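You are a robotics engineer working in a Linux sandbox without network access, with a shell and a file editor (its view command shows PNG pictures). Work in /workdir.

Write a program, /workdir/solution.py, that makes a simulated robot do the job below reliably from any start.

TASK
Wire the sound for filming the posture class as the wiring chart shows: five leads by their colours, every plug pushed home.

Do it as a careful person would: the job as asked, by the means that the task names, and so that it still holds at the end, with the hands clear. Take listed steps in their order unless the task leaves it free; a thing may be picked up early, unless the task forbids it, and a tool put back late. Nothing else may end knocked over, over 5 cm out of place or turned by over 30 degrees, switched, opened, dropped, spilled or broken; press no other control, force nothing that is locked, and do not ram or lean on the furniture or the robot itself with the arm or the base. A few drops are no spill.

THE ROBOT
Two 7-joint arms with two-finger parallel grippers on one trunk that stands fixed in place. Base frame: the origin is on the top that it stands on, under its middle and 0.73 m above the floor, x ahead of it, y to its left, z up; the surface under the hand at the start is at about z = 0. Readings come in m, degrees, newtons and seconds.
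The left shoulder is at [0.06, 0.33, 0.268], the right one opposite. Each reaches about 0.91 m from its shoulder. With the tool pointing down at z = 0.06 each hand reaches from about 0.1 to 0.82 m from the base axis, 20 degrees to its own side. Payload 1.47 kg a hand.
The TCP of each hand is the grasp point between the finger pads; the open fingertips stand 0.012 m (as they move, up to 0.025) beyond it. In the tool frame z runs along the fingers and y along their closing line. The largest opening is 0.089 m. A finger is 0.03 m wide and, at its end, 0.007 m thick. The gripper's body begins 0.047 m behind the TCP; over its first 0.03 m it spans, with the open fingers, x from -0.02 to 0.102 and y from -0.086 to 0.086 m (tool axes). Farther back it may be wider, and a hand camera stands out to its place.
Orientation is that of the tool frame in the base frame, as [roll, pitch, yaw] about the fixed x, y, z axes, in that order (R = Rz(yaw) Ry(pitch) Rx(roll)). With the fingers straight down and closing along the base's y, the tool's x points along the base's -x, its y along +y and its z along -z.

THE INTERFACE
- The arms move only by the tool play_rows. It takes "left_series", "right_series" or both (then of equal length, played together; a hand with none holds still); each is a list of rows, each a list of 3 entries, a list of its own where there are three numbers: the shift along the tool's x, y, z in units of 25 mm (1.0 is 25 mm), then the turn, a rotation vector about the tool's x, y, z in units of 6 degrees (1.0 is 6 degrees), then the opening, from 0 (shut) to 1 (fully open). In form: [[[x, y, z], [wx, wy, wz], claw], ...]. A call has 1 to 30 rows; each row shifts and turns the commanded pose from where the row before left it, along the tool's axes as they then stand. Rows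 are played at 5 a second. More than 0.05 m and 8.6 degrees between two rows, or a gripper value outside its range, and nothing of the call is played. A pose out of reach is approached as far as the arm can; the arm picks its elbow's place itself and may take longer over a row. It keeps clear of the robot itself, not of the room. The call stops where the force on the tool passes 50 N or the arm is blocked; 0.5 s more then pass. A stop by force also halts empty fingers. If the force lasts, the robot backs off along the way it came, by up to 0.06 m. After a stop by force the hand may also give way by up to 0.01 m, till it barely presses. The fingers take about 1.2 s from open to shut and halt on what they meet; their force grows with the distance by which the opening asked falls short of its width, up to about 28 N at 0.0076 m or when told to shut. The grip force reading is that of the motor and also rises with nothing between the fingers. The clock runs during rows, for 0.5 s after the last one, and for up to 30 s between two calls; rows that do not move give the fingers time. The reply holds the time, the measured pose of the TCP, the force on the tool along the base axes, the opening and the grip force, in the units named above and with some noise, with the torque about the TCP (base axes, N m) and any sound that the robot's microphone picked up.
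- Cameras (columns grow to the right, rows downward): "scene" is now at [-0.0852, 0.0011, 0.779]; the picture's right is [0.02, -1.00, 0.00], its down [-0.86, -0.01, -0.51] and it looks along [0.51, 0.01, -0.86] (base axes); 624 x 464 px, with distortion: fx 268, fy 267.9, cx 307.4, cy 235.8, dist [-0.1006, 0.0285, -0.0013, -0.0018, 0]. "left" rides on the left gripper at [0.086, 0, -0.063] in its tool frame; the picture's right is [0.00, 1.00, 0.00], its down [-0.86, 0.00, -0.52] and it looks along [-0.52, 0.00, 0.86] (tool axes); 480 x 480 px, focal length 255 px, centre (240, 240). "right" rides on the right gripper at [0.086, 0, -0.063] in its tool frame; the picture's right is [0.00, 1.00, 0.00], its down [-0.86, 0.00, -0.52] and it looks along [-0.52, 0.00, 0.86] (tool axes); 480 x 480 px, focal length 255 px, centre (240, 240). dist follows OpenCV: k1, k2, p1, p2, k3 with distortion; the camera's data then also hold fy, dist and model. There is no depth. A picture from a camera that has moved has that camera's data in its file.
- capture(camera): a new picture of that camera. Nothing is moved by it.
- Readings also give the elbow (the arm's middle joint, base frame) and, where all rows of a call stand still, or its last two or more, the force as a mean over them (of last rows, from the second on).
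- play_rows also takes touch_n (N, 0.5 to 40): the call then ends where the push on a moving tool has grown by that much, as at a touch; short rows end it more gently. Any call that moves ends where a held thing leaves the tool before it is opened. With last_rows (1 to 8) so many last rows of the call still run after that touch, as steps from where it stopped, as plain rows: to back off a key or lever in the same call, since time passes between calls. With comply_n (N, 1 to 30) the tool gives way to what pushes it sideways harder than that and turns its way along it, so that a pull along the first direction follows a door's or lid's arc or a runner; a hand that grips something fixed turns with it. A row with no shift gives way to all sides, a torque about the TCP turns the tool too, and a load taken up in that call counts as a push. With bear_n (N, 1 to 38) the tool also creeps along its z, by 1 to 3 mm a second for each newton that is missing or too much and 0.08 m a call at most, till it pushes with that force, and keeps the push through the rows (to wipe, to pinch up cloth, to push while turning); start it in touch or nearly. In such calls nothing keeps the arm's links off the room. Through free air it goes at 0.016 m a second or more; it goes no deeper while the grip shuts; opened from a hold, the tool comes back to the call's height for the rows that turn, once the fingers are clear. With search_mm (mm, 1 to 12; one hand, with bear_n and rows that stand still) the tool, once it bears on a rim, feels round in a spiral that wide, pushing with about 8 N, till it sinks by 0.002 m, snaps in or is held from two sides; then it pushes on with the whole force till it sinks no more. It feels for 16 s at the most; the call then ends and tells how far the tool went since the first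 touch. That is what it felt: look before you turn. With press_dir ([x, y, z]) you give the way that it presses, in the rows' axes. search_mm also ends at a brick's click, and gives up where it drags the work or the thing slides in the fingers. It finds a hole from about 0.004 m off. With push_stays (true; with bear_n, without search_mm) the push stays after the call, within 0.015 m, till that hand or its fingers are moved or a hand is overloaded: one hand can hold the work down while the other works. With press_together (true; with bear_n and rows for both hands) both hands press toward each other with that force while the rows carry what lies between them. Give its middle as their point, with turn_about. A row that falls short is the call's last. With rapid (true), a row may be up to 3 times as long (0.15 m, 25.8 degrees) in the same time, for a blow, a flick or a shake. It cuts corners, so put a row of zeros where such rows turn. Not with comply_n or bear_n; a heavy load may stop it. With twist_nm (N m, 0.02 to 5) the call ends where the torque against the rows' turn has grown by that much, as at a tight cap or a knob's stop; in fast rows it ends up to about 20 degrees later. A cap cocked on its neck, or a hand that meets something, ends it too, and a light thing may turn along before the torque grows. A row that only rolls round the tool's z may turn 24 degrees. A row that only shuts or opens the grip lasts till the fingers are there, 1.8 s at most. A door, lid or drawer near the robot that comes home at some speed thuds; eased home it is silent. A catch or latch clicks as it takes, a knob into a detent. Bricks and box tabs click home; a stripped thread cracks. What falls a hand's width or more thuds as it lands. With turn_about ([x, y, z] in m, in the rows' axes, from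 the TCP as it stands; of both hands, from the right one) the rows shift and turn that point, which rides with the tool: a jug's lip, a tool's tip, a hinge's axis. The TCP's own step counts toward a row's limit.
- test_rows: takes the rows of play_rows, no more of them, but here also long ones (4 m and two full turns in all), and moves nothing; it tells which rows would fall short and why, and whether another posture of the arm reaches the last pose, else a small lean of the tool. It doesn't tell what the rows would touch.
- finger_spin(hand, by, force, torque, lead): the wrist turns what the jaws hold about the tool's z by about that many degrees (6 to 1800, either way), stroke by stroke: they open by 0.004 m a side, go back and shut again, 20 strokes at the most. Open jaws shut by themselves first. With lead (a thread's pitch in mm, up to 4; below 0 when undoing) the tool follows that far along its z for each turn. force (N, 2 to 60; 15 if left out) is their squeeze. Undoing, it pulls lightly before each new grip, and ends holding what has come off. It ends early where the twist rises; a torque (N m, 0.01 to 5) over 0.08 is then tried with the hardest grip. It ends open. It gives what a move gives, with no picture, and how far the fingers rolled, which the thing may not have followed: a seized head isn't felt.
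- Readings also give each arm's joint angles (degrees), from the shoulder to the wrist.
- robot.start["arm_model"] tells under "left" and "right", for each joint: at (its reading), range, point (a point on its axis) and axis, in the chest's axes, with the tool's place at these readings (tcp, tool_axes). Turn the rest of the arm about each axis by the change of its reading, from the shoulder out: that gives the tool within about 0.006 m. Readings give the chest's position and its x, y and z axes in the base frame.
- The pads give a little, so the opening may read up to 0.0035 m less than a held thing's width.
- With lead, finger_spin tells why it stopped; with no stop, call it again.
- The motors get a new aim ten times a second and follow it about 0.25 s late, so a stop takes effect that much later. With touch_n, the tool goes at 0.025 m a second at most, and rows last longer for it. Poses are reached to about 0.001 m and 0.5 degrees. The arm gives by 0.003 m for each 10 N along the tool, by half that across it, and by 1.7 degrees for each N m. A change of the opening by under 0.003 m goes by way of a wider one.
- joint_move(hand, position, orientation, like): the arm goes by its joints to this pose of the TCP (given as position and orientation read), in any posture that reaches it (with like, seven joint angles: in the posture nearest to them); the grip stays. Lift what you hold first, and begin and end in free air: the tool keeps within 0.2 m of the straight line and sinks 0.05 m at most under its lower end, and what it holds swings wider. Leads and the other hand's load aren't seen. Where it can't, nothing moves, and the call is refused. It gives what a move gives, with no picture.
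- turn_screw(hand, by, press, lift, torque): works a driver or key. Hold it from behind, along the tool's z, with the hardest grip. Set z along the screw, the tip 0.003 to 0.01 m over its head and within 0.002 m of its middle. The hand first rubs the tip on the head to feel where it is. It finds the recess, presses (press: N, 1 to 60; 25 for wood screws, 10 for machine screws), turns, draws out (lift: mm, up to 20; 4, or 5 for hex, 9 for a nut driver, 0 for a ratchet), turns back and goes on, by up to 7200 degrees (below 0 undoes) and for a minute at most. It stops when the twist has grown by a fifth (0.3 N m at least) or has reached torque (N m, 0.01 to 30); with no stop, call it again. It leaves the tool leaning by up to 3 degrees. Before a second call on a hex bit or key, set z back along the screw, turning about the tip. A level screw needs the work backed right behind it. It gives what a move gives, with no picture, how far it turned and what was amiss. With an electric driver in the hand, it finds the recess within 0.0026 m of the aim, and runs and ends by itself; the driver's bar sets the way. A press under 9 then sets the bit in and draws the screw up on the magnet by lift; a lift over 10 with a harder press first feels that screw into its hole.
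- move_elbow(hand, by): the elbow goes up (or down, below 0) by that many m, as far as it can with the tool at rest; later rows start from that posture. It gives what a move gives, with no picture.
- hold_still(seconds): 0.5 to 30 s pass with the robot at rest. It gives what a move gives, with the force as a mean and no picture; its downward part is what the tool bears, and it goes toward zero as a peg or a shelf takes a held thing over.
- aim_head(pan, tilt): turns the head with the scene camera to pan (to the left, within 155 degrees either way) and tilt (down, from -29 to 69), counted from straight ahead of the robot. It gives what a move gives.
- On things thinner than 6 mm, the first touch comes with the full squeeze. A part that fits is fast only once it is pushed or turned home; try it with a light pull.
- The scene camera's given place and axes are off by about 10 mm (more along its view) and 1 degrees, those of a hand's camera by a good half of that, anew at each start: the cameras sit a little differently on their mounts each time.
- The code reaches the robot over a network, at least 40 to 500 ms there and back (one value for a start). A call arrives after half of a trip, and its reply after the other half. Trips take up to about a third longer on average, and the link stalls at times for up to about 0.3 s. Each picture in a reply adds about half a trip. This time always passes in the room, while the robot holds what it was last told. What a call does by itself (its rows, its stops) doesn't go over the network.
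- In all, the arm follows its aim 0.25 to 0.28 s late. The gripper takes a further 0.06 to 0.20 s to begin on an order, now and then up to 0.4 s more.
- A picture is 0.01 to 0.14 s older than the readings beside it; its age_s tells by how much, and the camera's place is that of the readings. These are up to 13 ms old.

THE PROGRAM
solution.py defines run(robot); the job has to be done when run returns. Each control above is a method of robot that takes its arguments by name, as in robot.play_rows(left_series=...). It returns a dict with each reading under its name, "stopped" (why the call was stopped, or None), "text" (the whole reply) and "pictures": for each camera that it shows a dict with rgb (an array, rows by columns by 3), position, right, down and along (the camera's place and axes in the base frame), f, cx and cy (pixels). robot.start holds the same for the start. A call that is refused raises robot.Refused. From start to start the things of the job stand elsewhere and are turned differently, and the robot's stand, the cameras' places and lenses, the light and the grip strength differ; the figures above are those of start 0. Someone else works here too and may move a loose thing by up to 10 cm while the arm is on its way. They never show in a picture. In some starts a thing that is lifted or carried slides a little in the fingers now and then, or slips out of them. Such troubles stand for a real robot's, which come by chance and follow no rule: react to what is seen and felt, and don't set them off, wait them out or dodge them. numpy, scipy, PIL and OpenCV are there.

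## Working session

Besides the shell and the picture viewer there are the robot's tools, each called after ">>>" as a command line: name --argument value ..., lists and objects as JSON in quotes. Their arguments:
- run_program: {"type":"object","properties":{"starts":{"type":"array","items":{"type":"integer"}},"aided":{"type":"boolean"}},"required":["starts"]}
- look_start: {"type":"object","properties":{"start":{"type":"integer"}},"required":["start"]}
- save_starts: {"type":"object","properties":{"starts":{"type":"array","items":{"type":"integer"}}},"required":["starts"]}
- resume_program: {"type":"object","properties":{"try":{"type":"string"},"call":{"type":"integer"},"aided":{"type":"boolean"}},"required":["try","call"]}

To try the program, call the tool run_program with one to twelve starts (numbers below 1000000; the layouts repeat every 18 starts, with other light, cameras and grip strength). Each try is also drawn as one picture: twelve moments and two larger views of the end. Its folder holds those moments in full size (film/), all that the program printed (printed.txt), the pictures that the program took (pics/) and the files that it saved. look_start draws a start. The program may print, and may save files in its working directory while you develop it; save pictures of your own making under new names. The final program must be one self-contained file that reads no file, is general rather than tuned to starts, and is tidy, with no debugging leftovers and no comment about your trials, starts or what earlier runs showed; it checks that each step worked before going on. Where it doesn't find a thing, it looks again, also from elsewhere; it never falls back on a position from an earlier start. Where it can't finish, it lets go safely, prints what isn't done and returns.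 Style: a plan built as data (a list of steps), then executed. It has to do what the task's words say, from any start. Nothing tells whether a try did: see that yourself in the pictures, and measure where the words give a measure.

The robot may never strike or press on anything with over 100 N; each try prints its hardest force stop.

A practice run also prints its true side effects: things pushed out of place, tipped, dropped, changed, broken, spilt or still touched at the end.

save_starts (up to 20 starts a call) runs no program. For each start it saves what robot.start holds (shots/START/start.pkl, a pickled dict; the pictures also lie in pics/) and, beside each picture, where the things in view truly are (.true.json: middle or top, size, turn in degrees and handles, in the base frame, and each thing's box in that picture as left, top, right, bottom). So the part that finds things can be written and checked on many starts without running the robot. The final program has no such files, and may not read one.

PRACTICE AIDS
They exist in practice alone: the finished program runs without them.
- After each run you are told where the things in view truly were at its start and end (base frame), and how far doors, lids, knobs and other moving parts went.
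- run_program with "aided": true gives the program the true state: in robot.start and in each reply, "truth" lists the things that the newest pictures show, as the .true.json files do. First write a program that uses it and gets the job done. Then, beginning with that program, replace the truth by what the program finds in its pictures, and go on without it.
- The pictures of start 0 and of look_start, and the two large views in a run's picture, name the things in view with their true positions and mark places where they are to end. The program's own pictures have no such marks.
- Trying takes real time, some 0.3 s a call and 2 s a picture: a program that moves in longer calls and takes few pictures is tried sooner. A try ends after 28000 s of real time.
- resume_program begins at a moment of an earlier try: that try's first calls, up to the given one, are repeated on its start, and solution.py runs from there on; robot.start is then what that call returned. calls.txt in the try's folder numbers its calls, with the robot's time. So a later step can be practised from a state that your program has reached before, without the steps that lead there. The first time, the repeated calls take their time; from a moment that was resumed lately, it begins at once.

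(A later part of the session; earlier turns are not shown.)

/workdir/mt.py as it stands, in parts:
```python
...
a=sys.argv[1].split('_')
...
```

```bash
cd /workdir; cat src/p4.py
```

```text
# ---------------------------------------------------------------- grasps

GRIP_BACK = 0.022


@dataclass(frozen=True)
class Grasp:
    """A way to take a lying plug: how far behind its shoulder, and how the hand is turned, leant and rolled."""
    back: float = GRIP_BACK
    skew: float = 0
    lean: float = 50
    roll: float = 0

    @property
    def penalty(self):
        return abs(wrap(2 * self.skew)) / 8 + abs(self.roll) / 4 + abs(self.back - 0.016) * 50

    @property
    def tread(self):
        """Half the length over which the pads come down beside the plug."""
        return 0.008 if self.lean > 40 else 0.016

    def gap(self, lead):
        a = np.radians(self.skew)
        return 2 * (lead.radius / abs(np.cos(a)) + self.tread * abs(np.tan(a)) + 0.0035)

    def pose(self, plug):
        """The hand's pose with the fingers astride the plug and their lowest corner just off what it lies on."""
        azimuth = azimuth_of(plug.direction) + self.skew
        roll = axis_rotation(heading(azimuth), np.radians(self.roll))
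        R = roll @ leaning(azimuth, self.lean)
        p = plug.at(-self.back) - R @ [-FINGER_HALF * np.sign(self.lean), 0, FINGER_END]
        outer = self.gap(plug.lead) / 2 + FINGER_THICK
        lowest = min((p + R @ [x, y, FINGER_END])[2] for x, y in product((-FINGER_HALF, FINGER_HALF), (-outer, outer)))
        return p + roll[:, 2] * (plug.shoulder[2] - plug.lead.radius + 0.0008 - lowest) / roll[2, 2], R

    def squared(self, plug):
        """The plug as it lies once the pads have shut on it."""
        direction = heading(azimuth_of(plug.direction) + wrap(2 * self.skew) / 2)
        return Plug(plug.lead, plug.at(-self.back) + direction * self.back, direction)

    def crowding(self, plug, views):
        """Square millimetres of cable under the fingers and between them."""
        centre = plug.at(-self.back) - UP * (plug.lead.radius - 0.003)
        half_width = self.gap(plug.lead) / 2 + FINGER_THICK
        grid = level_grid(centre, self.tread - 0.001, half_width, 0.001, azimuth_of(plug.direction) + self.skew)
        return covered(views, grid, plug).sum()


PLUGGING_GRASPS = [Grasp(skew=skew) for skew in (0, 10, -10, 20, -20, 30, -30)]
SHIFTING_GRASPS = [Grasp(back, skew + reverse, lean, roll)
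                   for back, reverse in product((0.022, 0.014, 0.006, 0.033), (0, 180))
                   for skew, lean, roll in [*product((0, 15, -15, 30, -30), (50, 25, 0), (0,)),
                                            *product((0, 15, -15), (0,), (10, -10, 18, -18))]]


def upright_pose(held, place, approach):
    """The hand's pose, reaching in towards that azimuth, with the held plug upright and its shoulder at the place."""
    R = leaning(approach + 180, -40)
    pointing = R @ held.direction
    R = axis_rotation(unit(pointing - UP), np.pi) @ axis_rotation(pointing, np.pi) @ R
    return place - R @ held.shoulder, R


def in_tool(plug, pose):
    return plug.carried(pose, (np.zeros(3), np.eye(3)))


def in_room(held, pose):
    return held.carried((np.zeros(3), np.eye(3)), pose)


def at_level(pose, z):
    return np.r_[pose[0][:2], z], pose[1]


def stops_between(a, b):
    """Stops on the way from one pose to another, the turn about the upright kept apart from the tipping."""
    swing = np.radians(wrap(azimuth_of(b[1][:, 1]) - azimuth_of(a[1][:, 1])))
    tip = Rotation.from_matrix((axis_rotation(UP, swing) @ a[1]).T @ b[1]).as_rotvec()
    count = int(max(abs(swing) / 0.55, norm(tip) / 0.55, norm(b[0] - a[0]) / 0.12)) + 1
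    return [((a[0] + (b[0] - a[0]) * t, axis_rotation(UP, swing * t) @ a[1] @ Rotation.from_rotvec(tip * t).as_matrix()), 0.015)
            for t in np.arange(1, count + 1) / count]


def picking_stops(pose):
    """Stops to look at a plug, take it and lift it."""
    return [(shifted(pose, UP * 0.09), 0.02), (shifted(pose, UP * 0.035), 0.002), (pose, 0.002),
            (at_level(pose, max(CARRY_HEIGHT, pose[0][2] + 0.06)), 0.015)]


def plugging_stops(start, held, socket, approach):
    """Stops from a pose in the air to before the socket, over it and into it."""
    home = upright_pose(held, socket.place, approach)
    hover = shifted(home, UP * (held.lead.pin + 0.018))
    before = at_level(shifted(hover, -heading(approach) * 0.085), max(CARRY_HEIGHT, hover[0][2]))
    return stops_between(start, before) + [(hover, 0.004), (home, 0.0005)]


@dataclass
class Move:
    """A planned pick; without an approach the plug is only to be shifted to a better place."""
    cost: float
    arm: Arm
    grasp: Grasp
    posture: np.ndarray
    approach: float = None


# ---------------------------------------------------------------- the workplace

SURVEY_STANDS = [((0.33, 0.25, 0.34), 0, 10), ((0.42, 0.40, 0.35), 120, 5), ((0.38, 0.04, 0.31), 50, 10),
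                 ((0.17, -0.04, 0.21), 25, 58), ((0.3, -0.2, 0.34), 0, 10)]
MORE_SURVEY_STANDS = [((0.46, 0.44, 0.38), 150, 5), ((0.3, 0.46, 0.33), 0, 20), ((0.24, -0.3, 0.23), 10, 50),
                      ((0.44, -0.3, 0.38), 60, 0)]
OVERVIEW_STANDS = [((0.25, 0.21, 0.38), 0, 12)]
MORE_OVERVIEW_STANDS = [((0.38, 0.3, 0.38), 0, 5), ((0.3, 0.46, 0.36), 0, 10), ((0.16, 0.06, 0.33), 0, 5), ((0.36, 0.04, 0.34), 30, 5)]


class Cell:
    """The robot at its table, with what it has seen there."""

    def __init__(self, robot):
        self.robot, self.reading = robot, robot.start
        self.arms = {name: Arm(self, name) for name in HANDS}
        self.sockets, self.views = {}, []

    def call(self, control, **arguments):
        try:
            reply = getattr(self.robot, control)(**arguments)
        except self.robot.Refused as refusal:
            log("refused", control, refusal, np.round(arguments.get("like", 0)), [a.joints.round() for a in self.arms.values()], arguments.get("hand"))  #DEV
            raise Refusal(f"{control} was refused: {refusal}") from None
        self.reading = {**self.reading, **reply}
        return reply

    def obstacles(self):
        """Upright boxes over the devices, the chart, the plugs that stand in sockets and the things to the right."""
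        wall = (0.95, 0, 0, 0.25, 1.0, 1.5)
        if len(self.sockets) < len(PANELS):
            return [wall, (0.46, 0, 0, 0.14, 0.55, 0.12), (0.48, 0.33, 0, 0.12, 0.18, 0.19), (0.78, 0, 0, 0.25, 1.0, 0.28),
                    (0.4, -0.8, 0, 0.25, 0.42, 0.06)]
        x, y, _ = self.sockets["MUSIC"].place
        boxes = [wall, (x + 0.3, y + 0.04, 0, 0.18, 0.22, 0.1), (x + 0.3, y + 0.04, 0, 0.135, 0.22, 0.27),
                 (0.3, y - 0.8, 0, 0.2, 0.42, 0.055), (0.7, -0.9, 0, 0.2, 0.42, 0.3)]
        for socket in self.sockets.values():
            for near, far, half_width, top in PANELS[socket.label].blocks:
                x, y, _ = socket.place + heading(socket.turn) * (near + far) / 2
                boxes.append((x, y, socket.turn, (far - near) / 2, half_width, top))
            if socket.lead:
                boxes.append((*socket.place[:2], 0, socket.lead.radius, socket.lead.radius, socket.place[2] + BODY + RELIEF))
        return boxes

    # ------------------------------------------------------------ looking

    def looks(self, stands):
        """Pictures from stands of (camera place, azimuth, tilt), given for the left arm and mirrored for the right."""
        views = []
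        for arm in sorted(self.arms.values(), key=lambda arm: arm.side * arm.pose[0][1]):
            for (x, y, z), azimuth, tilt in stands:
                try:
                    if y < 0.2:
                        arm.other.park()
                    arm.go(camera_pose((x, y * arm.side, z), azimuth * arm.side, tilt))
                    arm.set_gap(FULL_GAP)
                    views.append(arm.look())
                except Setback as setback:
                    log("stand", (x, y, z), setback)  #DEV
                    continue
        return views

    def survey(self):
        """Finds and names the empty sockets, and learns how the hand cameras sit."""
        arms, sightings, views = list(self.arms.values()), [], []
        wanted = [label for label in PANELS if label not in self.sockets or not self.sockets[label].lead]
        for stands in (SURVEY_STANDS, MORE_SURVEY_STANDS):
            new = self.looks(stands)
            views += new
            sightings += [(view, pixel) for view in new
                          for pixel in find_rings(view, np.array([0.45, 0, 0.045]), 0.2, 0.58, scales=(0.93, 1.1))]
            if not sightings:
                continue
            if not self.sockets:
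                for tolerance in (0.014, 0.004):
                    calibrate(arms, group_sightings(sightings, tolerance, 2))
            found = name_sockets(group_sightings(sightings, 0.002, 2), wanted)
            if len(found) == len(wanted):
                break
        else:
            raise Setback("not all of the sockets were found")
        for arm in arms:
            arm.white = colour_cast([view for view in views if view.arm is arm])
        for socket in found.values():
            self.sockets.setdefault(socket.label, socket)
        for socket in found.values():
            self.relocate(self.sockets[socket.label], socket.place, socket.turn)

    def relocate(self, socket, place, turn):
        """Notes a socket's new place; the other sockets of the mixer go with it."""
        R, old, by = axis_rotation(UP, np.radians(turn - socket.turn)), socket.place, turn - socket.turn
        for other in self.sockets.values():
            if other is socket or PANELS[other.label].blocks == PANELS[socket.label].blocks:
                other.place, other.turn = place + R @ (other.place - old), other.turn + by

    def ring_sightings(self, socket, views):
        """The socket's ring in those pictures that show it about where it was; farther off, its label must suit."""
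        sightings = []
        for view in views:
            for pixel in find_rings(view, socket.place, 0.008, 0.008, least=0.8)[:1]:
                place = view.at_height(pixel, socket.place[2])
                if norm(place - socket.place) < 0.005 or read_label(place, [view], list(PANELS))[0].argmax() == list(PANELS).index(socket.label):
                    sightings.append((view, pixel))
        return sightings

    def loose_plugs(self, lead, views):
        """The lead's plugs that lie on the table, the surest first."""
        plugs, boxes = [], self.obstacles()
        for score, plug in sorted((pair for view in views for pair in lying_plugs(view, lead)), key=lambda pair: -pair[0]):
            apart = all(norm(plug.at(-BODY / 2) - other.at(-BODY / 2)) > 0.015 for other in plugs)
            if score > 0.68 and apart and box_distance(plug.at(-BODY / 2), boxes[:3] + boxes[4:]) > 0:
                plugs.append(plug)
        return plugs

    def find_plugs(self, lead):
        """Looks over the table, and from more places if need be, for the lead's ends that are not plugged in."""
        wanted = 2 - sum(socket.lead == lead for socket in self.sockets.values())
        self.views = self.looks(OVERVIEW_STANDS)
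        plugs = self.loose_plugs(lead, self.views)
        if len(plugs) < wanted:
            self.views += self.looks(MORE_OVERVIEW_STANDS)
            plugs = self.loose_plugs(lead, self.views)
        return plugs[:wanted]

    # ------------------------------------------------------------ planning

    def has_room(self, grasp, plug):
        """Whether the hand fits at the plug, and the plug can turn square to the pads."""
        (p, R), balls, boxes = grasp.pose(plug), hand_balls(grasp.gap(plug.lead)), self.obstacles()
        tip = grasp.squared(plug).at(plug.lead.pin)
        return ((box_distance(p + balls[:, :3] @ R.T, boxes) - balls[:, 3]).min() > 0.002
                and (grasp.skew % 180 == 0 or box_distance(tip, boxes) > 0.003))

    def ranked(self, grasps, plug, views, most_crowding):
        """The grasps that have room and are not too crowded, as (penalty, grasp), the best first."""
        crowded = [(grasp.crowding(plug, views), grasp) for grasp in grasps if self.has_room(grasp, plug)]
        return sorted(((grasp.penalty + crowding / 4, grasp) for crowding, grasp in crowded if crowding <= most_crowding),
                      key=lambda pair: pair[0])

    def plan_plugging(self, plug, socket, views, most_crowding=12):
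        """The best way to take the plug so that it can go straight into the socket, if there is one."""
        best = None
        for (penalty, grasp), arm in product(self.ranked(PLUGGING_GRASPS, plug, views, most_crowding), self.arms.values()):
            pose = grasp.pose(plug)
            stops, held = picking_stops(pose), in_tool(grasp.squared(plug), pose)
            for approach, extra in ((0, 0), (15, 0.7), (-15, 1.5), (30, 2.5), (-30, 5), (45, 5), (-45, 8)):
                extra += penalty + 3 * socket.failed_approaches.count(approach)
                if best is not None and extra + 2 > best.cost:
                    continue
                chain, cost = arm.route(stops + plugging_stops(stops[-1][0], held, socket, approach),
                                        gap=grasp.gap(plug.lead), other_at=Arm.PARKED)
                cost += extra + norm(arm.pose[0] - stops[0][0][0]) * 2
                if chain and (best is None or cost < best.cost):
                    best = Move(cost, arm, grasp, chain[0], approach)
        return best

    def plan_shifting(self, plug, views):
        """The best way to take the plug at all, if there is one."""
        best = None
        for (penalty, grasp), arm in product(self.ranked(SHIFTING_GRASPS, plug, views, 60)[:40], self.arms.values()):
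            if best is not None and penalty + 1 > best.cost:
                break
            stops = picking_stops(grasp.pose(plug))
            chain, cost = arm.route(stops, gap=grasp.gap(plug.lead), other_at=Arm.PARKED)
            cost += penalty + norm(arm.pose[0] - stops[0][0][0]) * 4
            if chain and (best is None or cost < best.cost):
                best = Move(cost, arm, grasp, chain[0])
        return best

    def free_places(self, plug):
        """Places where the plug could be laid clear of cables and within its lead's reach, the nearest first."""
        anchors = [socket.place for socket in self.sockets.values() if socket.lead == plug.lead]
        others = [lead for lead in LEADS if lead != plug.lead]
        front = self.sockets["MUSIC"].place[0] - 0.1
        table = level_grid(np.array([0.24, 0, 0.003]), 0.2, 0.45, 0.003)
        clutter = covered(self.views, table, leads=others) + 0.3 * covered(self.views, table, plug, [plug.lead])
        clutter = cv2.blur(clutter, (19, 19))
        places = []
        for (row, column), turn in product(product(range(0, len(table), 8), range(0, table.shape[1], 8)), (0, 30, -30, 60, -60, 90, -90)):
            spot = np.r_[table[row, column, :2], plug.lead.radius]
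            step, direction = spot - plug.at(-GRIP_BACK), heading(azimuth_of(plug.direction) + turn)
            reach = all(norm(spot - anchor) < max(0.24, norm(plug.shoulder - anchor)) for anchor in anchors)
            if reach and 0.14 < spot[0] < front and abs(spot[1]) < 0.36:
                cost = norm(step) / 0.06 + max(-dot(step, plug.direction), 0) / 0.04 + abs(turn) / 25 + 150 * clutter[row, column]
                places.append((cost, Plug(plug.lead, spot + direction * GRIP_BACK, direction)))
        return [place for _, place in sorted(places, key=lambda pair: pair[0])]

    # ------------------------------------------------------------ handling

    def close_in(self, plug, socket, most_crowding):
        """Brings a hand over the plug and measures it from there; gives the plug and the move to make."""
        views, watcher = self.views, None
        for _ in range(4):
            move = self.plan_plugging(plug, socket, views, most_crowding) or self.plan_shifting(plug, views)
            if move is None:
                raise Setback(f"no hand can get at the {plug.lead.colour} plug")
            arm, (p, R) = move.arm, move.arm.linkage.pose(move.posture)
            log("move", plug.shoulder.round(3), round(float(azimuth_of(plug.direction))), arm.name, move.grasp, move.approach, round(move.cost, 1))  #DEV
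            if arm is watcher and norm(arm.pose[0] - p) < 0.04 and np.abs(arm.joints - move.posture).max() < 40:
                return plug, move
            if watcher is not None and watcher is not arm:
                watcher.rise(0.22)
            arm.other.park()
            arm.set_gap(0.055)
            arm.travel([move.posture])
            watcher, views = arm, [arm.look()]
            score, seen = match_plug(views[0], views[0].tint(plug.lead), plug.lead, plug.at(-0.016), UP,
                                     heading(azimuth_of(plug.direction) + np.arange(-40, 41, 10.0)))
            plug, misfit = fit_plug(seen, views, np.array([0.01, 0.01, 0.0001, 0.5, 0.002]))
            log("close", round(score, 2), round(misfit, 3)); truth(self, plug)  #DEV
            if score < 0.5 or misfit > 0.08:
                raise Setback(f"the {plug.lead.colour} plug is not where it was seen")
        raise Setback(f"no steady way to take the {plug.lead.colour} plug was found")

    def pick(self, plug, move):
        """Takes the plug and lifts it; gives it in the tool's axes."""
        arm, pose, width = move.arm, move.grasp.pose(plug), 2 * plug.lead.radius
        arm.set_gap(move.grasp.gap(plug.lead))
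        arm.slide(shifted(pose, UP * 0.09))
        if arm.slide(shifted(pose, UP * 0.02), touch_n=6):
            raise Setback(f"the hand met something over the {plug.lead.colour} plug")
        arm.slide(pose, step=0.004, touch_n=4)
        arm.set_gap(0.0)
        log("shut", arm.gap, ((arm.pose[0] - pose[0]) * 1000).round(1))  #DEV
        least = width - 0.002 if move.approach is not None else 0.003
        if not least < arm.gap < width + 0.002:
            arm.look()  #DEV
            raise Setback(f"the fingers shut to {arm.gap * 1000:.0f} mm on the {plug.lead.colour} plug")
        held = in_tool(move.grasp.squared(plug), arm.pose)
        arm.holding = Hold(plug, pose, arm.gap)
        arm.slide(picking_stops(pose)[-1][0])
        arm.check_hold()
        return held

    def lay_down(self, arm, socket=None):
        """Lays the held plug on a free part of the table, if possible so that it can be taken for the socket."""
        plug, taken = arm.holding.plug, arm.holding.pose
        arm.rise(CARRY_HEIGHT)
        arm.other.park()
        places = self.free_places(plug)
        for fussy, count in ((socket is not None, 25), (False, 150)):
            for place in places[:count]:
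                R = axis_rotation(UP, angle_about(UP, plug.direction, place.direction))
                pose = place.shoulder + R @ (taken[0] - plug.shoulder) + UP * 0.001, R @ taken[1]
                stops = stops_between(arm.pose, at_level(pose, CARRY_HEIGHT)) + [(shifted(pose, UP * 0.05), 0.01), (pose, 0.005)]
                chain, _ = arm.route(stops, first=arm.joints)
                if chain and not (fussy and self.plan_plugging(place, socket, []) is None):
                    log("lay", place.shoulder.round(3), round(float(azimuth_of(place.direction))))  #DEV
                    arm.follow(chain[:-1])
                    arm.slide(pose, step=0.005, touch_n=3)
                    return arm.let_go(2 * plug.lead.radius + 0.012)
        raise Setback(f"there is no free place for the {plug.lead.colour} plug")

    def watch(self, watcher, spot, approach, holder_at):
        """Brings the free hand's camera to see the spot from the side; tells whether it got there."""
        choices = []
        for side, off, (rise, distance), roll in product((1, -1), (12, -12, 30, -35), ((20, 0.2), (30, 0.24)), (0, 50, -50, 90, -90)):
            azimuth = approach + side * (90 - off)
            away = heading(azimuth) * np.cos(np.radians(rise)) + UP * np.sin(np.radians(rise))
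            camera = spot + distance * away
            R = axis_rotation(away, np.radians(roll)) @ camera_pose(camera, azimuth + 180, 102 - rise)[1]
            q, costs = watcher.options((camera - R @ CAMERA_AT, R), 0.02, other_at=holder_at)
            if len(q):
                costs = costs + norm(q - watcher.joints) / 150
                choices.append((costs.min() + abs(off - 12) / 15 + (rise - 20) / 8 + abs(roll) / 60, q[costs.argmin()]))
        try:
            watcher.travel([q for _, q in sorted(choices, key=lambda choice: choice[0])[:8]])
        except Setback:
            log("no watcher", len(choices))  #DEV
            return False
        return True

    def line_up(self, arm, held, socket, approach, watched):
        """Measures plug and ring, and moves till the pin is upright over the hole; gives the pose with the plug home."""
        lead, aim = held.lead, socket.place
        for _ in range(5):
            arm.slide(upright_pose(held, aim + UP * (lead.pin + 0.012), approach), touch_n=4)
            arm.check_hold()
            views = [arm.look()] + ([arm.other.look()] if watched else [])
            plug, misfit = held_plug(arm, in_room(held, arm.pose), views)
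            if misfit > 0.06 and watched:
                log("side view misfit", round(misfit, 3))  #DEV
                plug, misfit = held_plug(arm, in_room(held, arm.pose), views[:1])
            if misfit > 0.1:
                raise Setback(f"the {lead.colour} plug cannot be made out in the fingers")
            change = norm(plug.at(lead.pin) - in_room(held, arm.pose).at(lead.pin))
            held = in_tool(plug, arm.pose)
            sightings = self.ring_sightings(socket, views)
            if not sightings:
                raise Setback(f"the ring of {socket.label} is not to be seen where it was")
            places, rays = np.array([view.place for view, _ in sightings]), np.array([view.ray(pixel) for view, pixel in sightings])
            if len(sightings) == 2:
                aim = nearest_point(places, rays)
            else:
                seen = sightings[0][0].at_height(sightings[0][1], socket.place[2])
                along = unit(rays[0] * [1, 1, 0])
                aim = seen - along * np.clip(dot(seen - socket.place, along), -0.001, 0.001)
            log("hover", round(misfit, 3), "change", round(change * 1000, 1), "rings", [v.arm.name for v, _ in sightings], ((aim - socket.place) * 1000).round(1)); truth(self, plug)  #DEV
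            self.relocate(socket, np.r_[aim[:2], socket.place[2]], socket.turn)
            home = upright_pose(held, aim, approach)
            corner = np.array([-FINGER_HALF, 0, FINGER_END]) - held.shoulder
            depth = corner[0] * held.direction[2] - corner[2] * held.direction[0]
            if dot(corner, held.direction) < -BODY - 0.002 or depth > -0.0005 or not len(arm.options(home, -0.0005)[0]):
                log("grip", dot(corner, held.direction), depth)  #DEV
                raise Setback(f"the {lead.colour} plug sits badly in the fingers")
            if change < 0.0025 and norm((plug.at(lead.pin) - aim)[:2]) < 0.004:
                return home
        raise Setback(f"the {lead.colour} plug does not stay put in the fingers")

    def push_in(self, arm, home, pin):
        """Lowers the pin into the hole, feeling for it if it lands on the rim, and pushes the plug home."""
        def height():
            return arm.pose[0][2] - home[0][2]

        arm.slide(shifted(home, UP * (pin + 0.005)), step=0.004, touch_n=3)
        arm.slide(shifted(home, UP * (pin - 0.006)), step=0.002, touch_n=3)
        log("down", round(height() * 1000, 1), brief(arm))  #DEV
        if height() > pin + 0.003:
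            raise Setback("something lies over the socket")
        if height() > pin - 0.002:
            arm.look(); arm.other.look()  #DEV
            arm.play([STILL] * 3, bear_n=6, search_mm=3, press_dir=(-arm.pose[1][2]).tolist())
            log("search", ((arm.pose[0] - home[0]) * 1000).round(1), brief(arm))  #DEV
            if height() > pin - 0.003:
                raise Setback("the pin did not find the hole")
        for force in (22, 30):
            arm.check_hold()
            arm.slide(at_level(arm.pose, home[0][2] - 0.003 - force * 0.0003), step=0.003, touch_n=force)
            log("push", round(height() * 1000, 1), brief(arm))  #DEV
            if "snap" in self.reading["text"]:
                return True
        return False

    def plug_in(self, arm, held, socket, approach):
        """Carries the held plug to the socket, pushes it home and lets go."""
        for attempt in range(3):
            arm.other.park()
            stops = plugging_stops(arm.pose, held, socket, approach)
            chain, _ = arm.route(stops, first=arm.joints)
            if chain is None:
                raise Setback(f"there is no way to {socket.label} with the plug as it is held")
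            arm.follow(chain[:-2])
            arm.check_hold()
            watched = self.watch(arm.other, socket.place + UP * (held.lead.pin + 0.02), approach, chain[-2])
            if watched and arm.route(stops[-2:], first=arm.joints)[0] is None:
                log("watcher in the way")  #DEV
                arm.other.park()
                watched = False
            arm.follow(chain[-2:-1])
            try:
                home = self.line_up(arm, held, socket, approach, watched)
                snapped = self.push_in(arm, home, held.lead.pin)
            except Setback:
                socket.failed_approaches.append(approach)
                arm.slide(shifted(arm.pose, UP * 0.02))
                arm.slide(stops[-3][0])
                raise
            socket.lead, socket.home = held.lead, snapped
            arm.holding = None
            arm.set_gap(2 * held.lead.radius + 0.009)
            p, R = arm.pose
            arm.slide((p - heading(approach) * 0.04 + UP * 0.015, R))
            arm.slide((p - heading(approach) * 0.1 + UP * 0.09, R))
            arm.look(); truth(self, Plug(held.lead, socket.place, -UP))  #DEV
            return

    def recover(self):
        """After a setback: lays down what is still held, and takes the hands up."""
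        for arm in self.arms.values():
            if arm.holding and arm.gap > 0.003:
                try:
                    self.lay_down(arm)
                except Setback:
                    arm.slide(at_level(arm.pose, 0.03), step=0.005, touch_n=3)
            if arm.holding or arm.opening == 0:
                arm.let_go(arm.gap + 0.01)
            arm.rise(CARRY_HEIGHT)

    def connect(self, lead, labels, patience):
        """Takes one loose end of the lead: into its socket if it can be taken so, else to a better place."""
        sockets = [self.sockets[label] for label in labels if not self.sockets[label].lead]
        plugs = self.find_plugs(lead)
        if not plugs:
            raise Setback(f"no loose {lead.colour} plug is to be seen")
        if len(plugs) == 2 and (plugs[0].shoulder[1] > plugs[1].shoulder[1]) != (sockets[0].place[1] > sockets[1].place[1]):
            plugs.reverse()
        pairs = list(zip(plugs, sockets))
        plug, socket = next((pair for pair in pairs if self.plan_plugging(*pair, self.views)), pairs[0])
        log("==", lead.colour, socket.label, "t", self.reading["time"])  #DEV
        sightings = self.ring_sightings(socket, self.views)
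        if sightings:
            self.relocate(socket, np.mean([view.at_height(pixel, socket.place[2]) for view, pixel in sightings], axis=0), socket.turn)
        elif socket.failed_approaches:
            self.survey()
        plug, move = self.close_in(plug, socket, patience)
        held = self.pick(plug, move)
        if move.approach is None:
            self.lay_down(move.arm, socket)
        else:
            self.plug_in(move.arm, held, socket, move.approach)


# ---------------------------------------------------------------- the job

CHART = {RED: ("MIC", "MIC OUT"), YELLOW: ("CLIP", "CLIP OUT"), GREEN: ("MUSIC", "MUSIC OUT"),
         BLUE: ("CAM", "CAM IN"), PURPLE: ("SPKR", "SPKR IN")}


def run(robot):
    cell = Cell(robot)
    for arm in cell.arms.values():
        arm.rise(0.28)
    cell.survey()
    log([(a.mount * [1e3, 1e3, 1e3, 57, 57, 57]).round(1) for a in cell.arms.values()])
    views = cell.looks(OVERVIEW_STANDS)
    order = {lead: (overlaid(views, lead), np.mean([p.shoulder[0] for p in cell.loose_plugs(lead, views)[:2]] or [0])) for lead in LEADS}
    log({k.colour: np.round(v, 2).tolist() for k, v in order.items()})
    for lead in sorted(LEADS, key=lambda lead: min(order[lead][0], 10) / 20 - order[lead][1]):
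        for attempt in range(6):
            if all(cell.sockets[label].lead for label in CHART[lead]):
                break
            try:
                cell.connect(lead, CHART[lead], 12)
            except Setback as setback:
                log("SETBACK", setback)
                cell.recover()
    cell.looks(OVERVIEW_STANDS)
    print("home", sum(bool(s.lead and s.home) for s in cell.sockets.values()), "not:", [s.label for s in cell.sockets.values() if not (s.lead and s.home)])
```

```bash
cd /workdir; sed -n 1,95p src/p2.py; cat t13.py off.py; head -3 hover.txt
```

```text
# ---------------------------------------------------------------- pictures

class View:
    """A hand camera's picture; its pose includes the arm's present estimate of the camera's mounting error."""

    def __init__(self, picture, arm):
        self.arm, self.rgb = arm, np.asarray(picture["rgb"])
        self.given_place = np.array(picture["position"], float)
        self.given_axes = np.stack([picture["right"], picture["down"], picture["along"]], axis=1).astype(float)
        self.focal, self.middle = picture["f"], np.array([picture["cx"], picture["cy"]])
        self.hand_pose, self.gap = arm.pose, arm.gap
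        self.tints = {}

    def mounted(self, mount=None):
        mount = self.arm.mount if mount is None else mount
        return self.given_place + self.given_axes @ mount[:3], self.given_axes @ Rotation.from_rotvec(mount[3:]).as_matrix()

    @property
    def place(self):
        return self.mounted()[0]

    def project(self, points, mount=None):
        """Column and row of points, counted from the middle of the first pixel."""
        place, axes = self.mounted(mount)
        local = (points - place) @ axes
        return self.focal * local[..., :2] / np.maximum(local[..., 2:], 1e-3) + self.middle - 0.5

    def ray(self, pixel):
        return unit(self.mounted()[1] @ np.r_[(pixel + 0.5 - self.middle) / self.focal, 1.0])

    def at_height(self, pixel, z):
        ray = self.ray(pixel)
        return self.place + ray * (z - self.place[2]) / ray[2]

    def sees(self, points, border=5):
        pixels = self.project(points)
        return np.all((pixels > border) & (pixels < np.array(self.rgb.shape[1::-1]) - 1 - border), axis=-1)

    def sample(self, image, points, outside=0.0):
        pixels = self.project(points).astype(np.float32)
        return cv2.remap(image, pixels[..., 0], pixels[..., 1], cv2.INTER_LINEAR,
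                         borderMode=cv2.BORDER_CONSTANT, borderValue=outside)

    @property
    def grey(self):
        return self.rgb.astype(np.float32).mean(axis=2)

    def tint(self, lead):
        """How fully each pixel has the lead's colour, from 0 to 1."""
        if lead not in self.tints:
            rgb = cv2.GaussianBlur(self.rgb.astype(np.float32), (0, 0), 0.6) / self.arm.white.astype(np.float32)
            chroma = rgb @ np.exp(1j * np.radians(np.array([0, 120, 240]) - lead.hue)).astype(np.complex64)
            pure = chroma.real - 3.5 * np.maximum(np.abs(chroma.imag) - 0.14 * chroma.real - 3, 0)
            self.tints[lead] = np.clip((pure / (rgb.max(axis=2) + 25) / lead.saturation - 0.15) / 0.7, 0, 1)
        return self.tints[lead]

    def unhidden(self, holder=None):
        """1 where no finger covers the picture, else 0: the camera's own fingers, and the near one of a holder."""
        fingers = [(self.hand_pose, self.gap, side) for side in (-1, 1)]
        if holder not in (None, self.arm):
            p, R = holder.pose
            fingers.append(((p, R), holder.gap, np.sign(dot(self.place - p, R[:, 1]))))
        mask = np.ones(self.rgb.shape[:2], np.float32)
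        for (p, R), gap, side in fingers:
            for xs, ys, zs in (((-0.016, 0.016), (0, 0.009), (-0.02, 0.026)), ((-0.018, 0.018), (0.002, 0.042), (-0.06, -0.018))):
                corners = np.array([(x, side * (gap / 2 + y), z) for x, y, z in product(xs, ys, zs)])
                pixels = np.round(self.project(p + corners @ R.T)).astype(np.int32)
                cv2.fillConvexPoly(mask, cv2.convexHull(pixels), 0.0)
        return mask


def sheet(centre, ahead, left, half_length, half_width, step):
    """Points of a flat sheet: the rows run against the first direction, the columns against the second."""
    rows, columns = (step * np.arange(round(half / step), -round(half / step) - 1, -1) for half in (half_length, half_width))
    return centre + rows[:, None, None] * ahead + columns[None, :, None] * left


def level_grid(centre, half_length, half_width, step, azimuth=0.0):
    return sheet(centre, heading(azimuth), heading(azimuth + 90), half_length, half_width, step)


def correlation(image, pattern, least_contrast):
    """Normalised correlation with a pattern of odd size, centred on each pixel; low where the image is flat."""
    pattern = (pattern - pattern.mean()) / pattern.std() / pattern.size
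    size = pattern.shape[::-1]
    variance = cv2.blur(image * image, size) - cv2.blur(image, size) ** 2
    return cv2.filter2D(image, -1, pattern.astype(np.float32)) / np.sqrt(np.maximum(variance, least_contrast ** 2))


def peaks(score, least, apart):
    """Local maxima as (row, column, value), to a fraction of a pixel, best first."""
    tops = (score == cv2.dilate(score, np.ones((apart, apart), np.uint8))) & (score > least)
    found = []
    for i, j in np.argwhere(tops[1:-1, 1:-1]) + 1:
        offsets = [(a - c) / (2 * min(a - 2 * b + c, -1e-9)) for a, b, c in (score[i - 1:i + 2, j], score[i, j - 1:j + 2])]
from off import *
from vu import load
import re,sys
m=module('p1','p2','p3','p4','dev')
R={}
for f in open('hover.txt').read().split():
    s=int(f.split('start')[1].split('/')[0]); h='left' if 'left' in f else 'right'
    st=pickle.load(open(f'shots/{s}/start.pkl','rb')); cell=m.Cell(FakeRobot(st)); arm=cell.arms[h]
    l=[l for l in open(f'runs/011_start{s}/log.txt') if l.startswith('[array')][0]
    arm.mount=np.array([float(x) for x in re.findall(r'-?\d+\.\d*',l)]).reshape(2,6)[int(h=='right')]/[1e3,1e3,1e3,57,57,57]
    v0=m.View(st['pictures'][h],arm); arm.white=m.colour_cast([m.View(load(g),arm) for g in __import__('glob').glob(f'runs/011_start{s}/pics/0[0-3]?_{h}.png')]); v=m.View(load(f),arm)
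    Rt=v.given_axes@v0.given_axes.T@arm.pose[1]; p=v.given_place-Rt@arm.pose[1].T@(v0.given_place-arm.pose[0]); v.hand_pose=(p,Rt)
    best=None
    for lead in m.LEADS:
        pl=m.Plug(lead,np.array([0,0,lead.radius]),np.array([1.,0,0])); g=m.in_room(m.in_tool(pl,m.Grasp().pose(pl)),(p,Rt))
        sc=v.sample(v.tint(lead),g.at(np.linspace(-.02,-.005,9))[None]+Rt[:,1]*.003).mean()
        if best is None or sc>best[0]: best=sc,g
    r=m.held_plug(v,best[1])
    R.setdefault((s,h[0]),[]).append(best[1].lead.colour[0]+('-' if r is None else '%.1f/%.1f/%.1f'%(r[0]*1e3,(r[0]-r[1])*1e3,r[2]*1e3)))
for k,v in R.items(): print(k,' '.join(v))
import pickle,numpy as np,types,time,cv2
from vu import save,tile
np.set_printoptions(precision=4,suppress=True,linewidth=170)
def module(*parts):
    m=types.ModuleType('m'); import sys; sys.modules['m']=m
    exec(compile(''.join(open('/workdir/src/%s.py'%p).read() for p in parts),'sol','exec'),m.__dict__); return m
class FakeRobot:
    class Refused(Exception): pass
    def __init__(s,start): s.start=start
def survey(m,path):
    start,out,truth=pickle.load(open(path,'rb'))
    cell=m.Cell(FakeRobot(start)); views=[]
    for h in m.HANDS: views.append(m.View(start['pictures'][h],cell.arms[h]))
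    for h,r in out:
        cell.reading=r; views.append(m.View(r['pictures'][h],cell.arms[h]))
    return cell,views,truth
runs/011_start0/pics/119_left.png
runs/011_start0/pics/171_left.png
runs/011_start0/pics/222_left.png
```

View /workdir/start0/pics/000_scene.png

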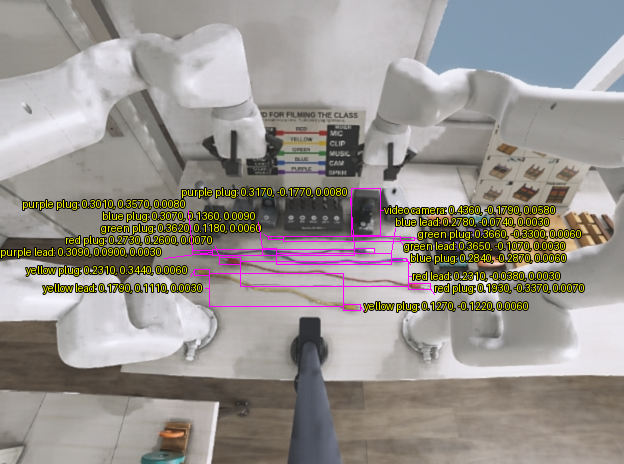

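```bash
cd /workdir; cat hv.py; cat vu.py | head -50; cat mt.py; python3 - <<'E'
import cv2,numpy as np
fs=open('hover.txt').read().split()
print(len(fs))
sel=fs[::8][:12]
ims=[cv2.resize(cv2.imread(f)[200:440,130:350],None,fx=1.7,fy=1.7,interpolation=cv2.INTER_CUBIC) for f in sel]
rows=[np.hstack(ims[i:i+4]) for i in range(0,12,4)]
cv2.imwrite('v/a.png',np.vstack(rows)); print(sel)
E
```

```text
import glob,json,numpy as np,cv2,sys
from vu import *
# hover pictures: camera looking about level
out=[]
for d in sorted(glob.glob('runs/011_*')):
    fs=sorted(glob.glob(d+'/pics/*.png'),key=lambda f:int(f.split('/')[-1].split('_')[0]))
    for f in fs:
        if 'scene' in f: continue
        c=json.load(open(f.replace('.png','.json')))
        if abs(c['along'][2]+0.32)<0.08 and abs(c['right'][2])<0.1 and c['position'][2]<0.16 and c['along'][0]>0.5: out.append(f)
print(len(out)); open('hover.txt','w').write('\n'.join(out))
ims=[]
for f in out[::max(1,len(out)//24)][:24]:
    im=cv2.imread(f)[:,:,::-1][185:385,200:280]
    im=(255*(im/255.)**0.7).astype(np.uint8)
    im=cv2.resize(im,None,fx=2.0,fy=2.0,interpolation=cv2.INTER_CUBIC).copy(); cv2.putText(im,f.split('start')[1].replace('/pics','')[:-4],(3,14),0,0.45,(255,0,255),1); ims.append(im)
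save('a',tile(ims,12))
import numpy as np, cv2, json, pickle
def load(path):
    c=json.load(open(path.replace('.png','.json')))
    c={k:(np.array(v) if isinstance(v,list) else v) for k,v in c.items()}
    c['rgb']=cv2.imread(path)[:,:,::-1].copy(); return c
def proj(c,P):
    d=np.asarray(P,float)-c['position']; z=d@c['along']
    x=d@c['right']/z; y=d@c['down']/z
    if 'dist' in c:
        k1,k2,p1,p2,k3=c['dist']; r=x*x+y*y; f=1+k1*r+k2*r*r
        x,y=x*f+2*p1*x*y+p2*(r+2*x*x), y*f+p1*(r+2*y*y)+2*p2*x*y
    return np.stack([c['f']*x+c['cx'],c.get('fy',c['f'])*y+c['cy']],-1)
def ray(c,uv):
    d=c['along']+c['right']*(uv[0]-c['cx'])/c['f']+c['down']*(uv[1]-c['cy'])/c['f']; return d/np.linalg.norm(d)
def ortho(c,x0,x1,y0,y1,z,res):
    X,Y=np.meshgrid(np.arange(x1,x0,-res),np.arange(y1,y0,-res),indexing='ij')
    uv=proj(c,np.stack([X,Y,np.full_like(X,z)],-1)).astype(np.float32)
    return cv2.remap(c['rgb'],uv[...,0]-.5,uv[...,1]-.5,cv2.INTER_CUBIC)
def tile(ims,n):
    h=max(i.shape[0] for i in ims); w=max(i.shape[1] for i in ims)
    ims=[cv2.copyMakeBorder(i,0,h-i.shape[0],0,w-i.shape[1],cv2.BORDER_CONSTANT) for i in ims]
    while len(ims)%n: ims.append(np.zeros_like(ims[0]))
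    return np.vstack([np.hstack(ims[i:i+n]) for i in range(0,len(ims),n)])
def save(name,im): cv2.imwrite('/workdir/v/'+name+'.png',im[:,:,::-1])
import sys,glob,cv2
from vu import *
# mt.py RUN[_startS] cols slice [size]
a=sys.argv[1].split('_')
d=sorted(glob.glob('/workdir/runs/%03d_start%s'%(int(a[0]),a[1] if len(a)>1 else '*')))[0]
n=int(sys.argv[2]) if len(sys.argv)>2 else 4
fs=[f for f in sorted(glob.glob(d+'/pics/*.png'),key=lambda f:int(f.split('/')[-1].split('_')[0])) if '/000_' not in f]
tot=len(fs)
if len(sys.argv)>3:
    s=sys.argv[3]
    fs=[f for f in fs if int(f.split('/')[-1].split('_')[0]) in eval('['+s[1:]+']')] if s[0]=='#' else eval('fs['+s+']')
ims=[]
for f in fs:
    im=cv2.imread(f)[:,:,::-1]
    if im.shape[1]>480: im=im[:,72:552]
    if len(sys.argv)>4: im=cv2.resize(im,(int(sys.argv[4]),)*2,interpolation=cv2.INTER_AREA)
    im=im.copy(); cv2.putText(im,f.split('/')[-1][:-4],(3,14),0,0.5,(255,0,255),1); ims.append(im)
save('a',tile(ims,n)); print(tot,len(fs))
92
['runs/011_start0/pics/119_left.png', 'runs/011_start0/pics/998_right.png', 'runs/011_start1/pics/426_left.png', 'runs/011_start1/pics/900_left.png', 'runs/011_start13/pics/465_right.png', 'runs/011_start13/pics/1023_left.png', 'runs/011_start16/pics/586_left.png', 'runs/011_start16/pics/951_left.png', 'runs/011_start5/pics/102_left.png', 'runs/011_start5/pics/499_right.png', 'runs/011_start5/pics/931_left.png', 'runs/011_start5/pics/1293_left.png']
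```

View /workdir/v/a.png

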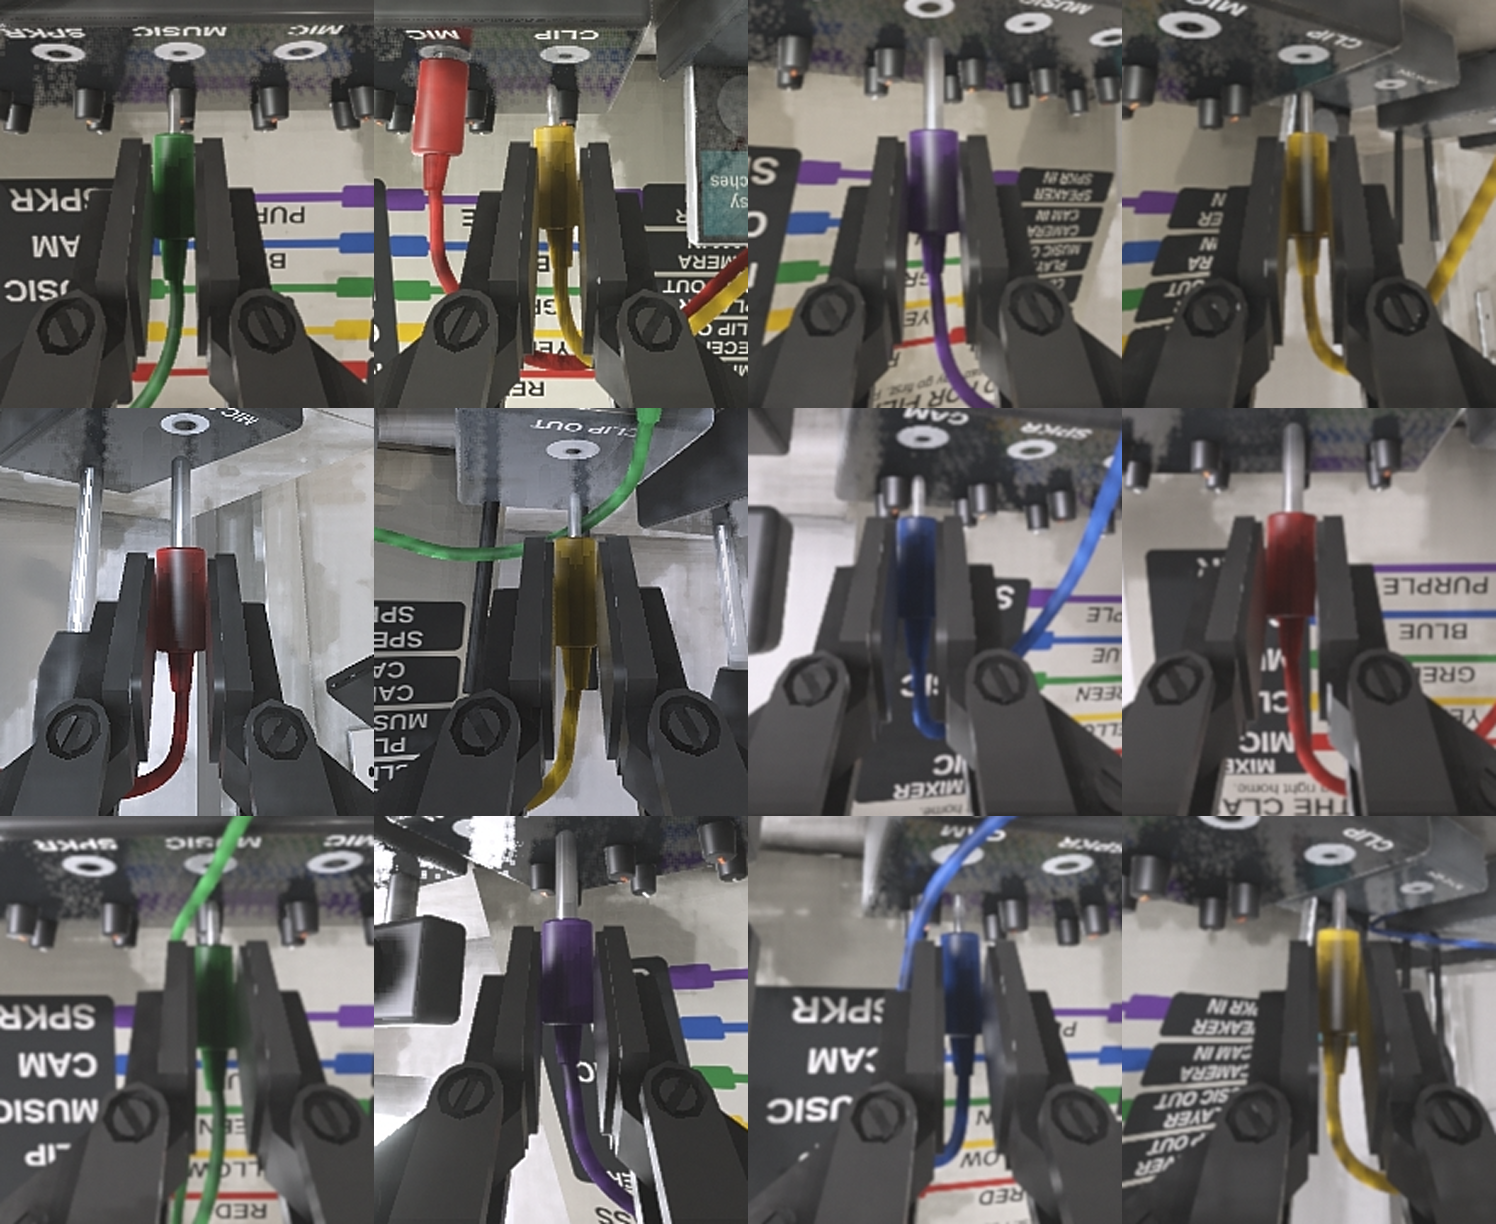

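```bash
cd /workdir; cat runs/015_start0/log.txt | cut -c1-170 | head -60; echo; cat runs/014_start0/log.txt | cut -c1-170 | head -30; cat src/t_probe.py | head -5
```

```text
def run(robot):
    import pickle
    cell=Cell(robot); rng=np.random.default_rng(int(abs(robot.start['left_position'][0])*1e4)); out=[]
    for arm in cell.arms.values(): arm.rise(0.28)
    def jm(arm,q):cat: runs/015_start0/log.txt: No such file or directory
cat: runs/014_start0/log.txt: No such file or directory
```

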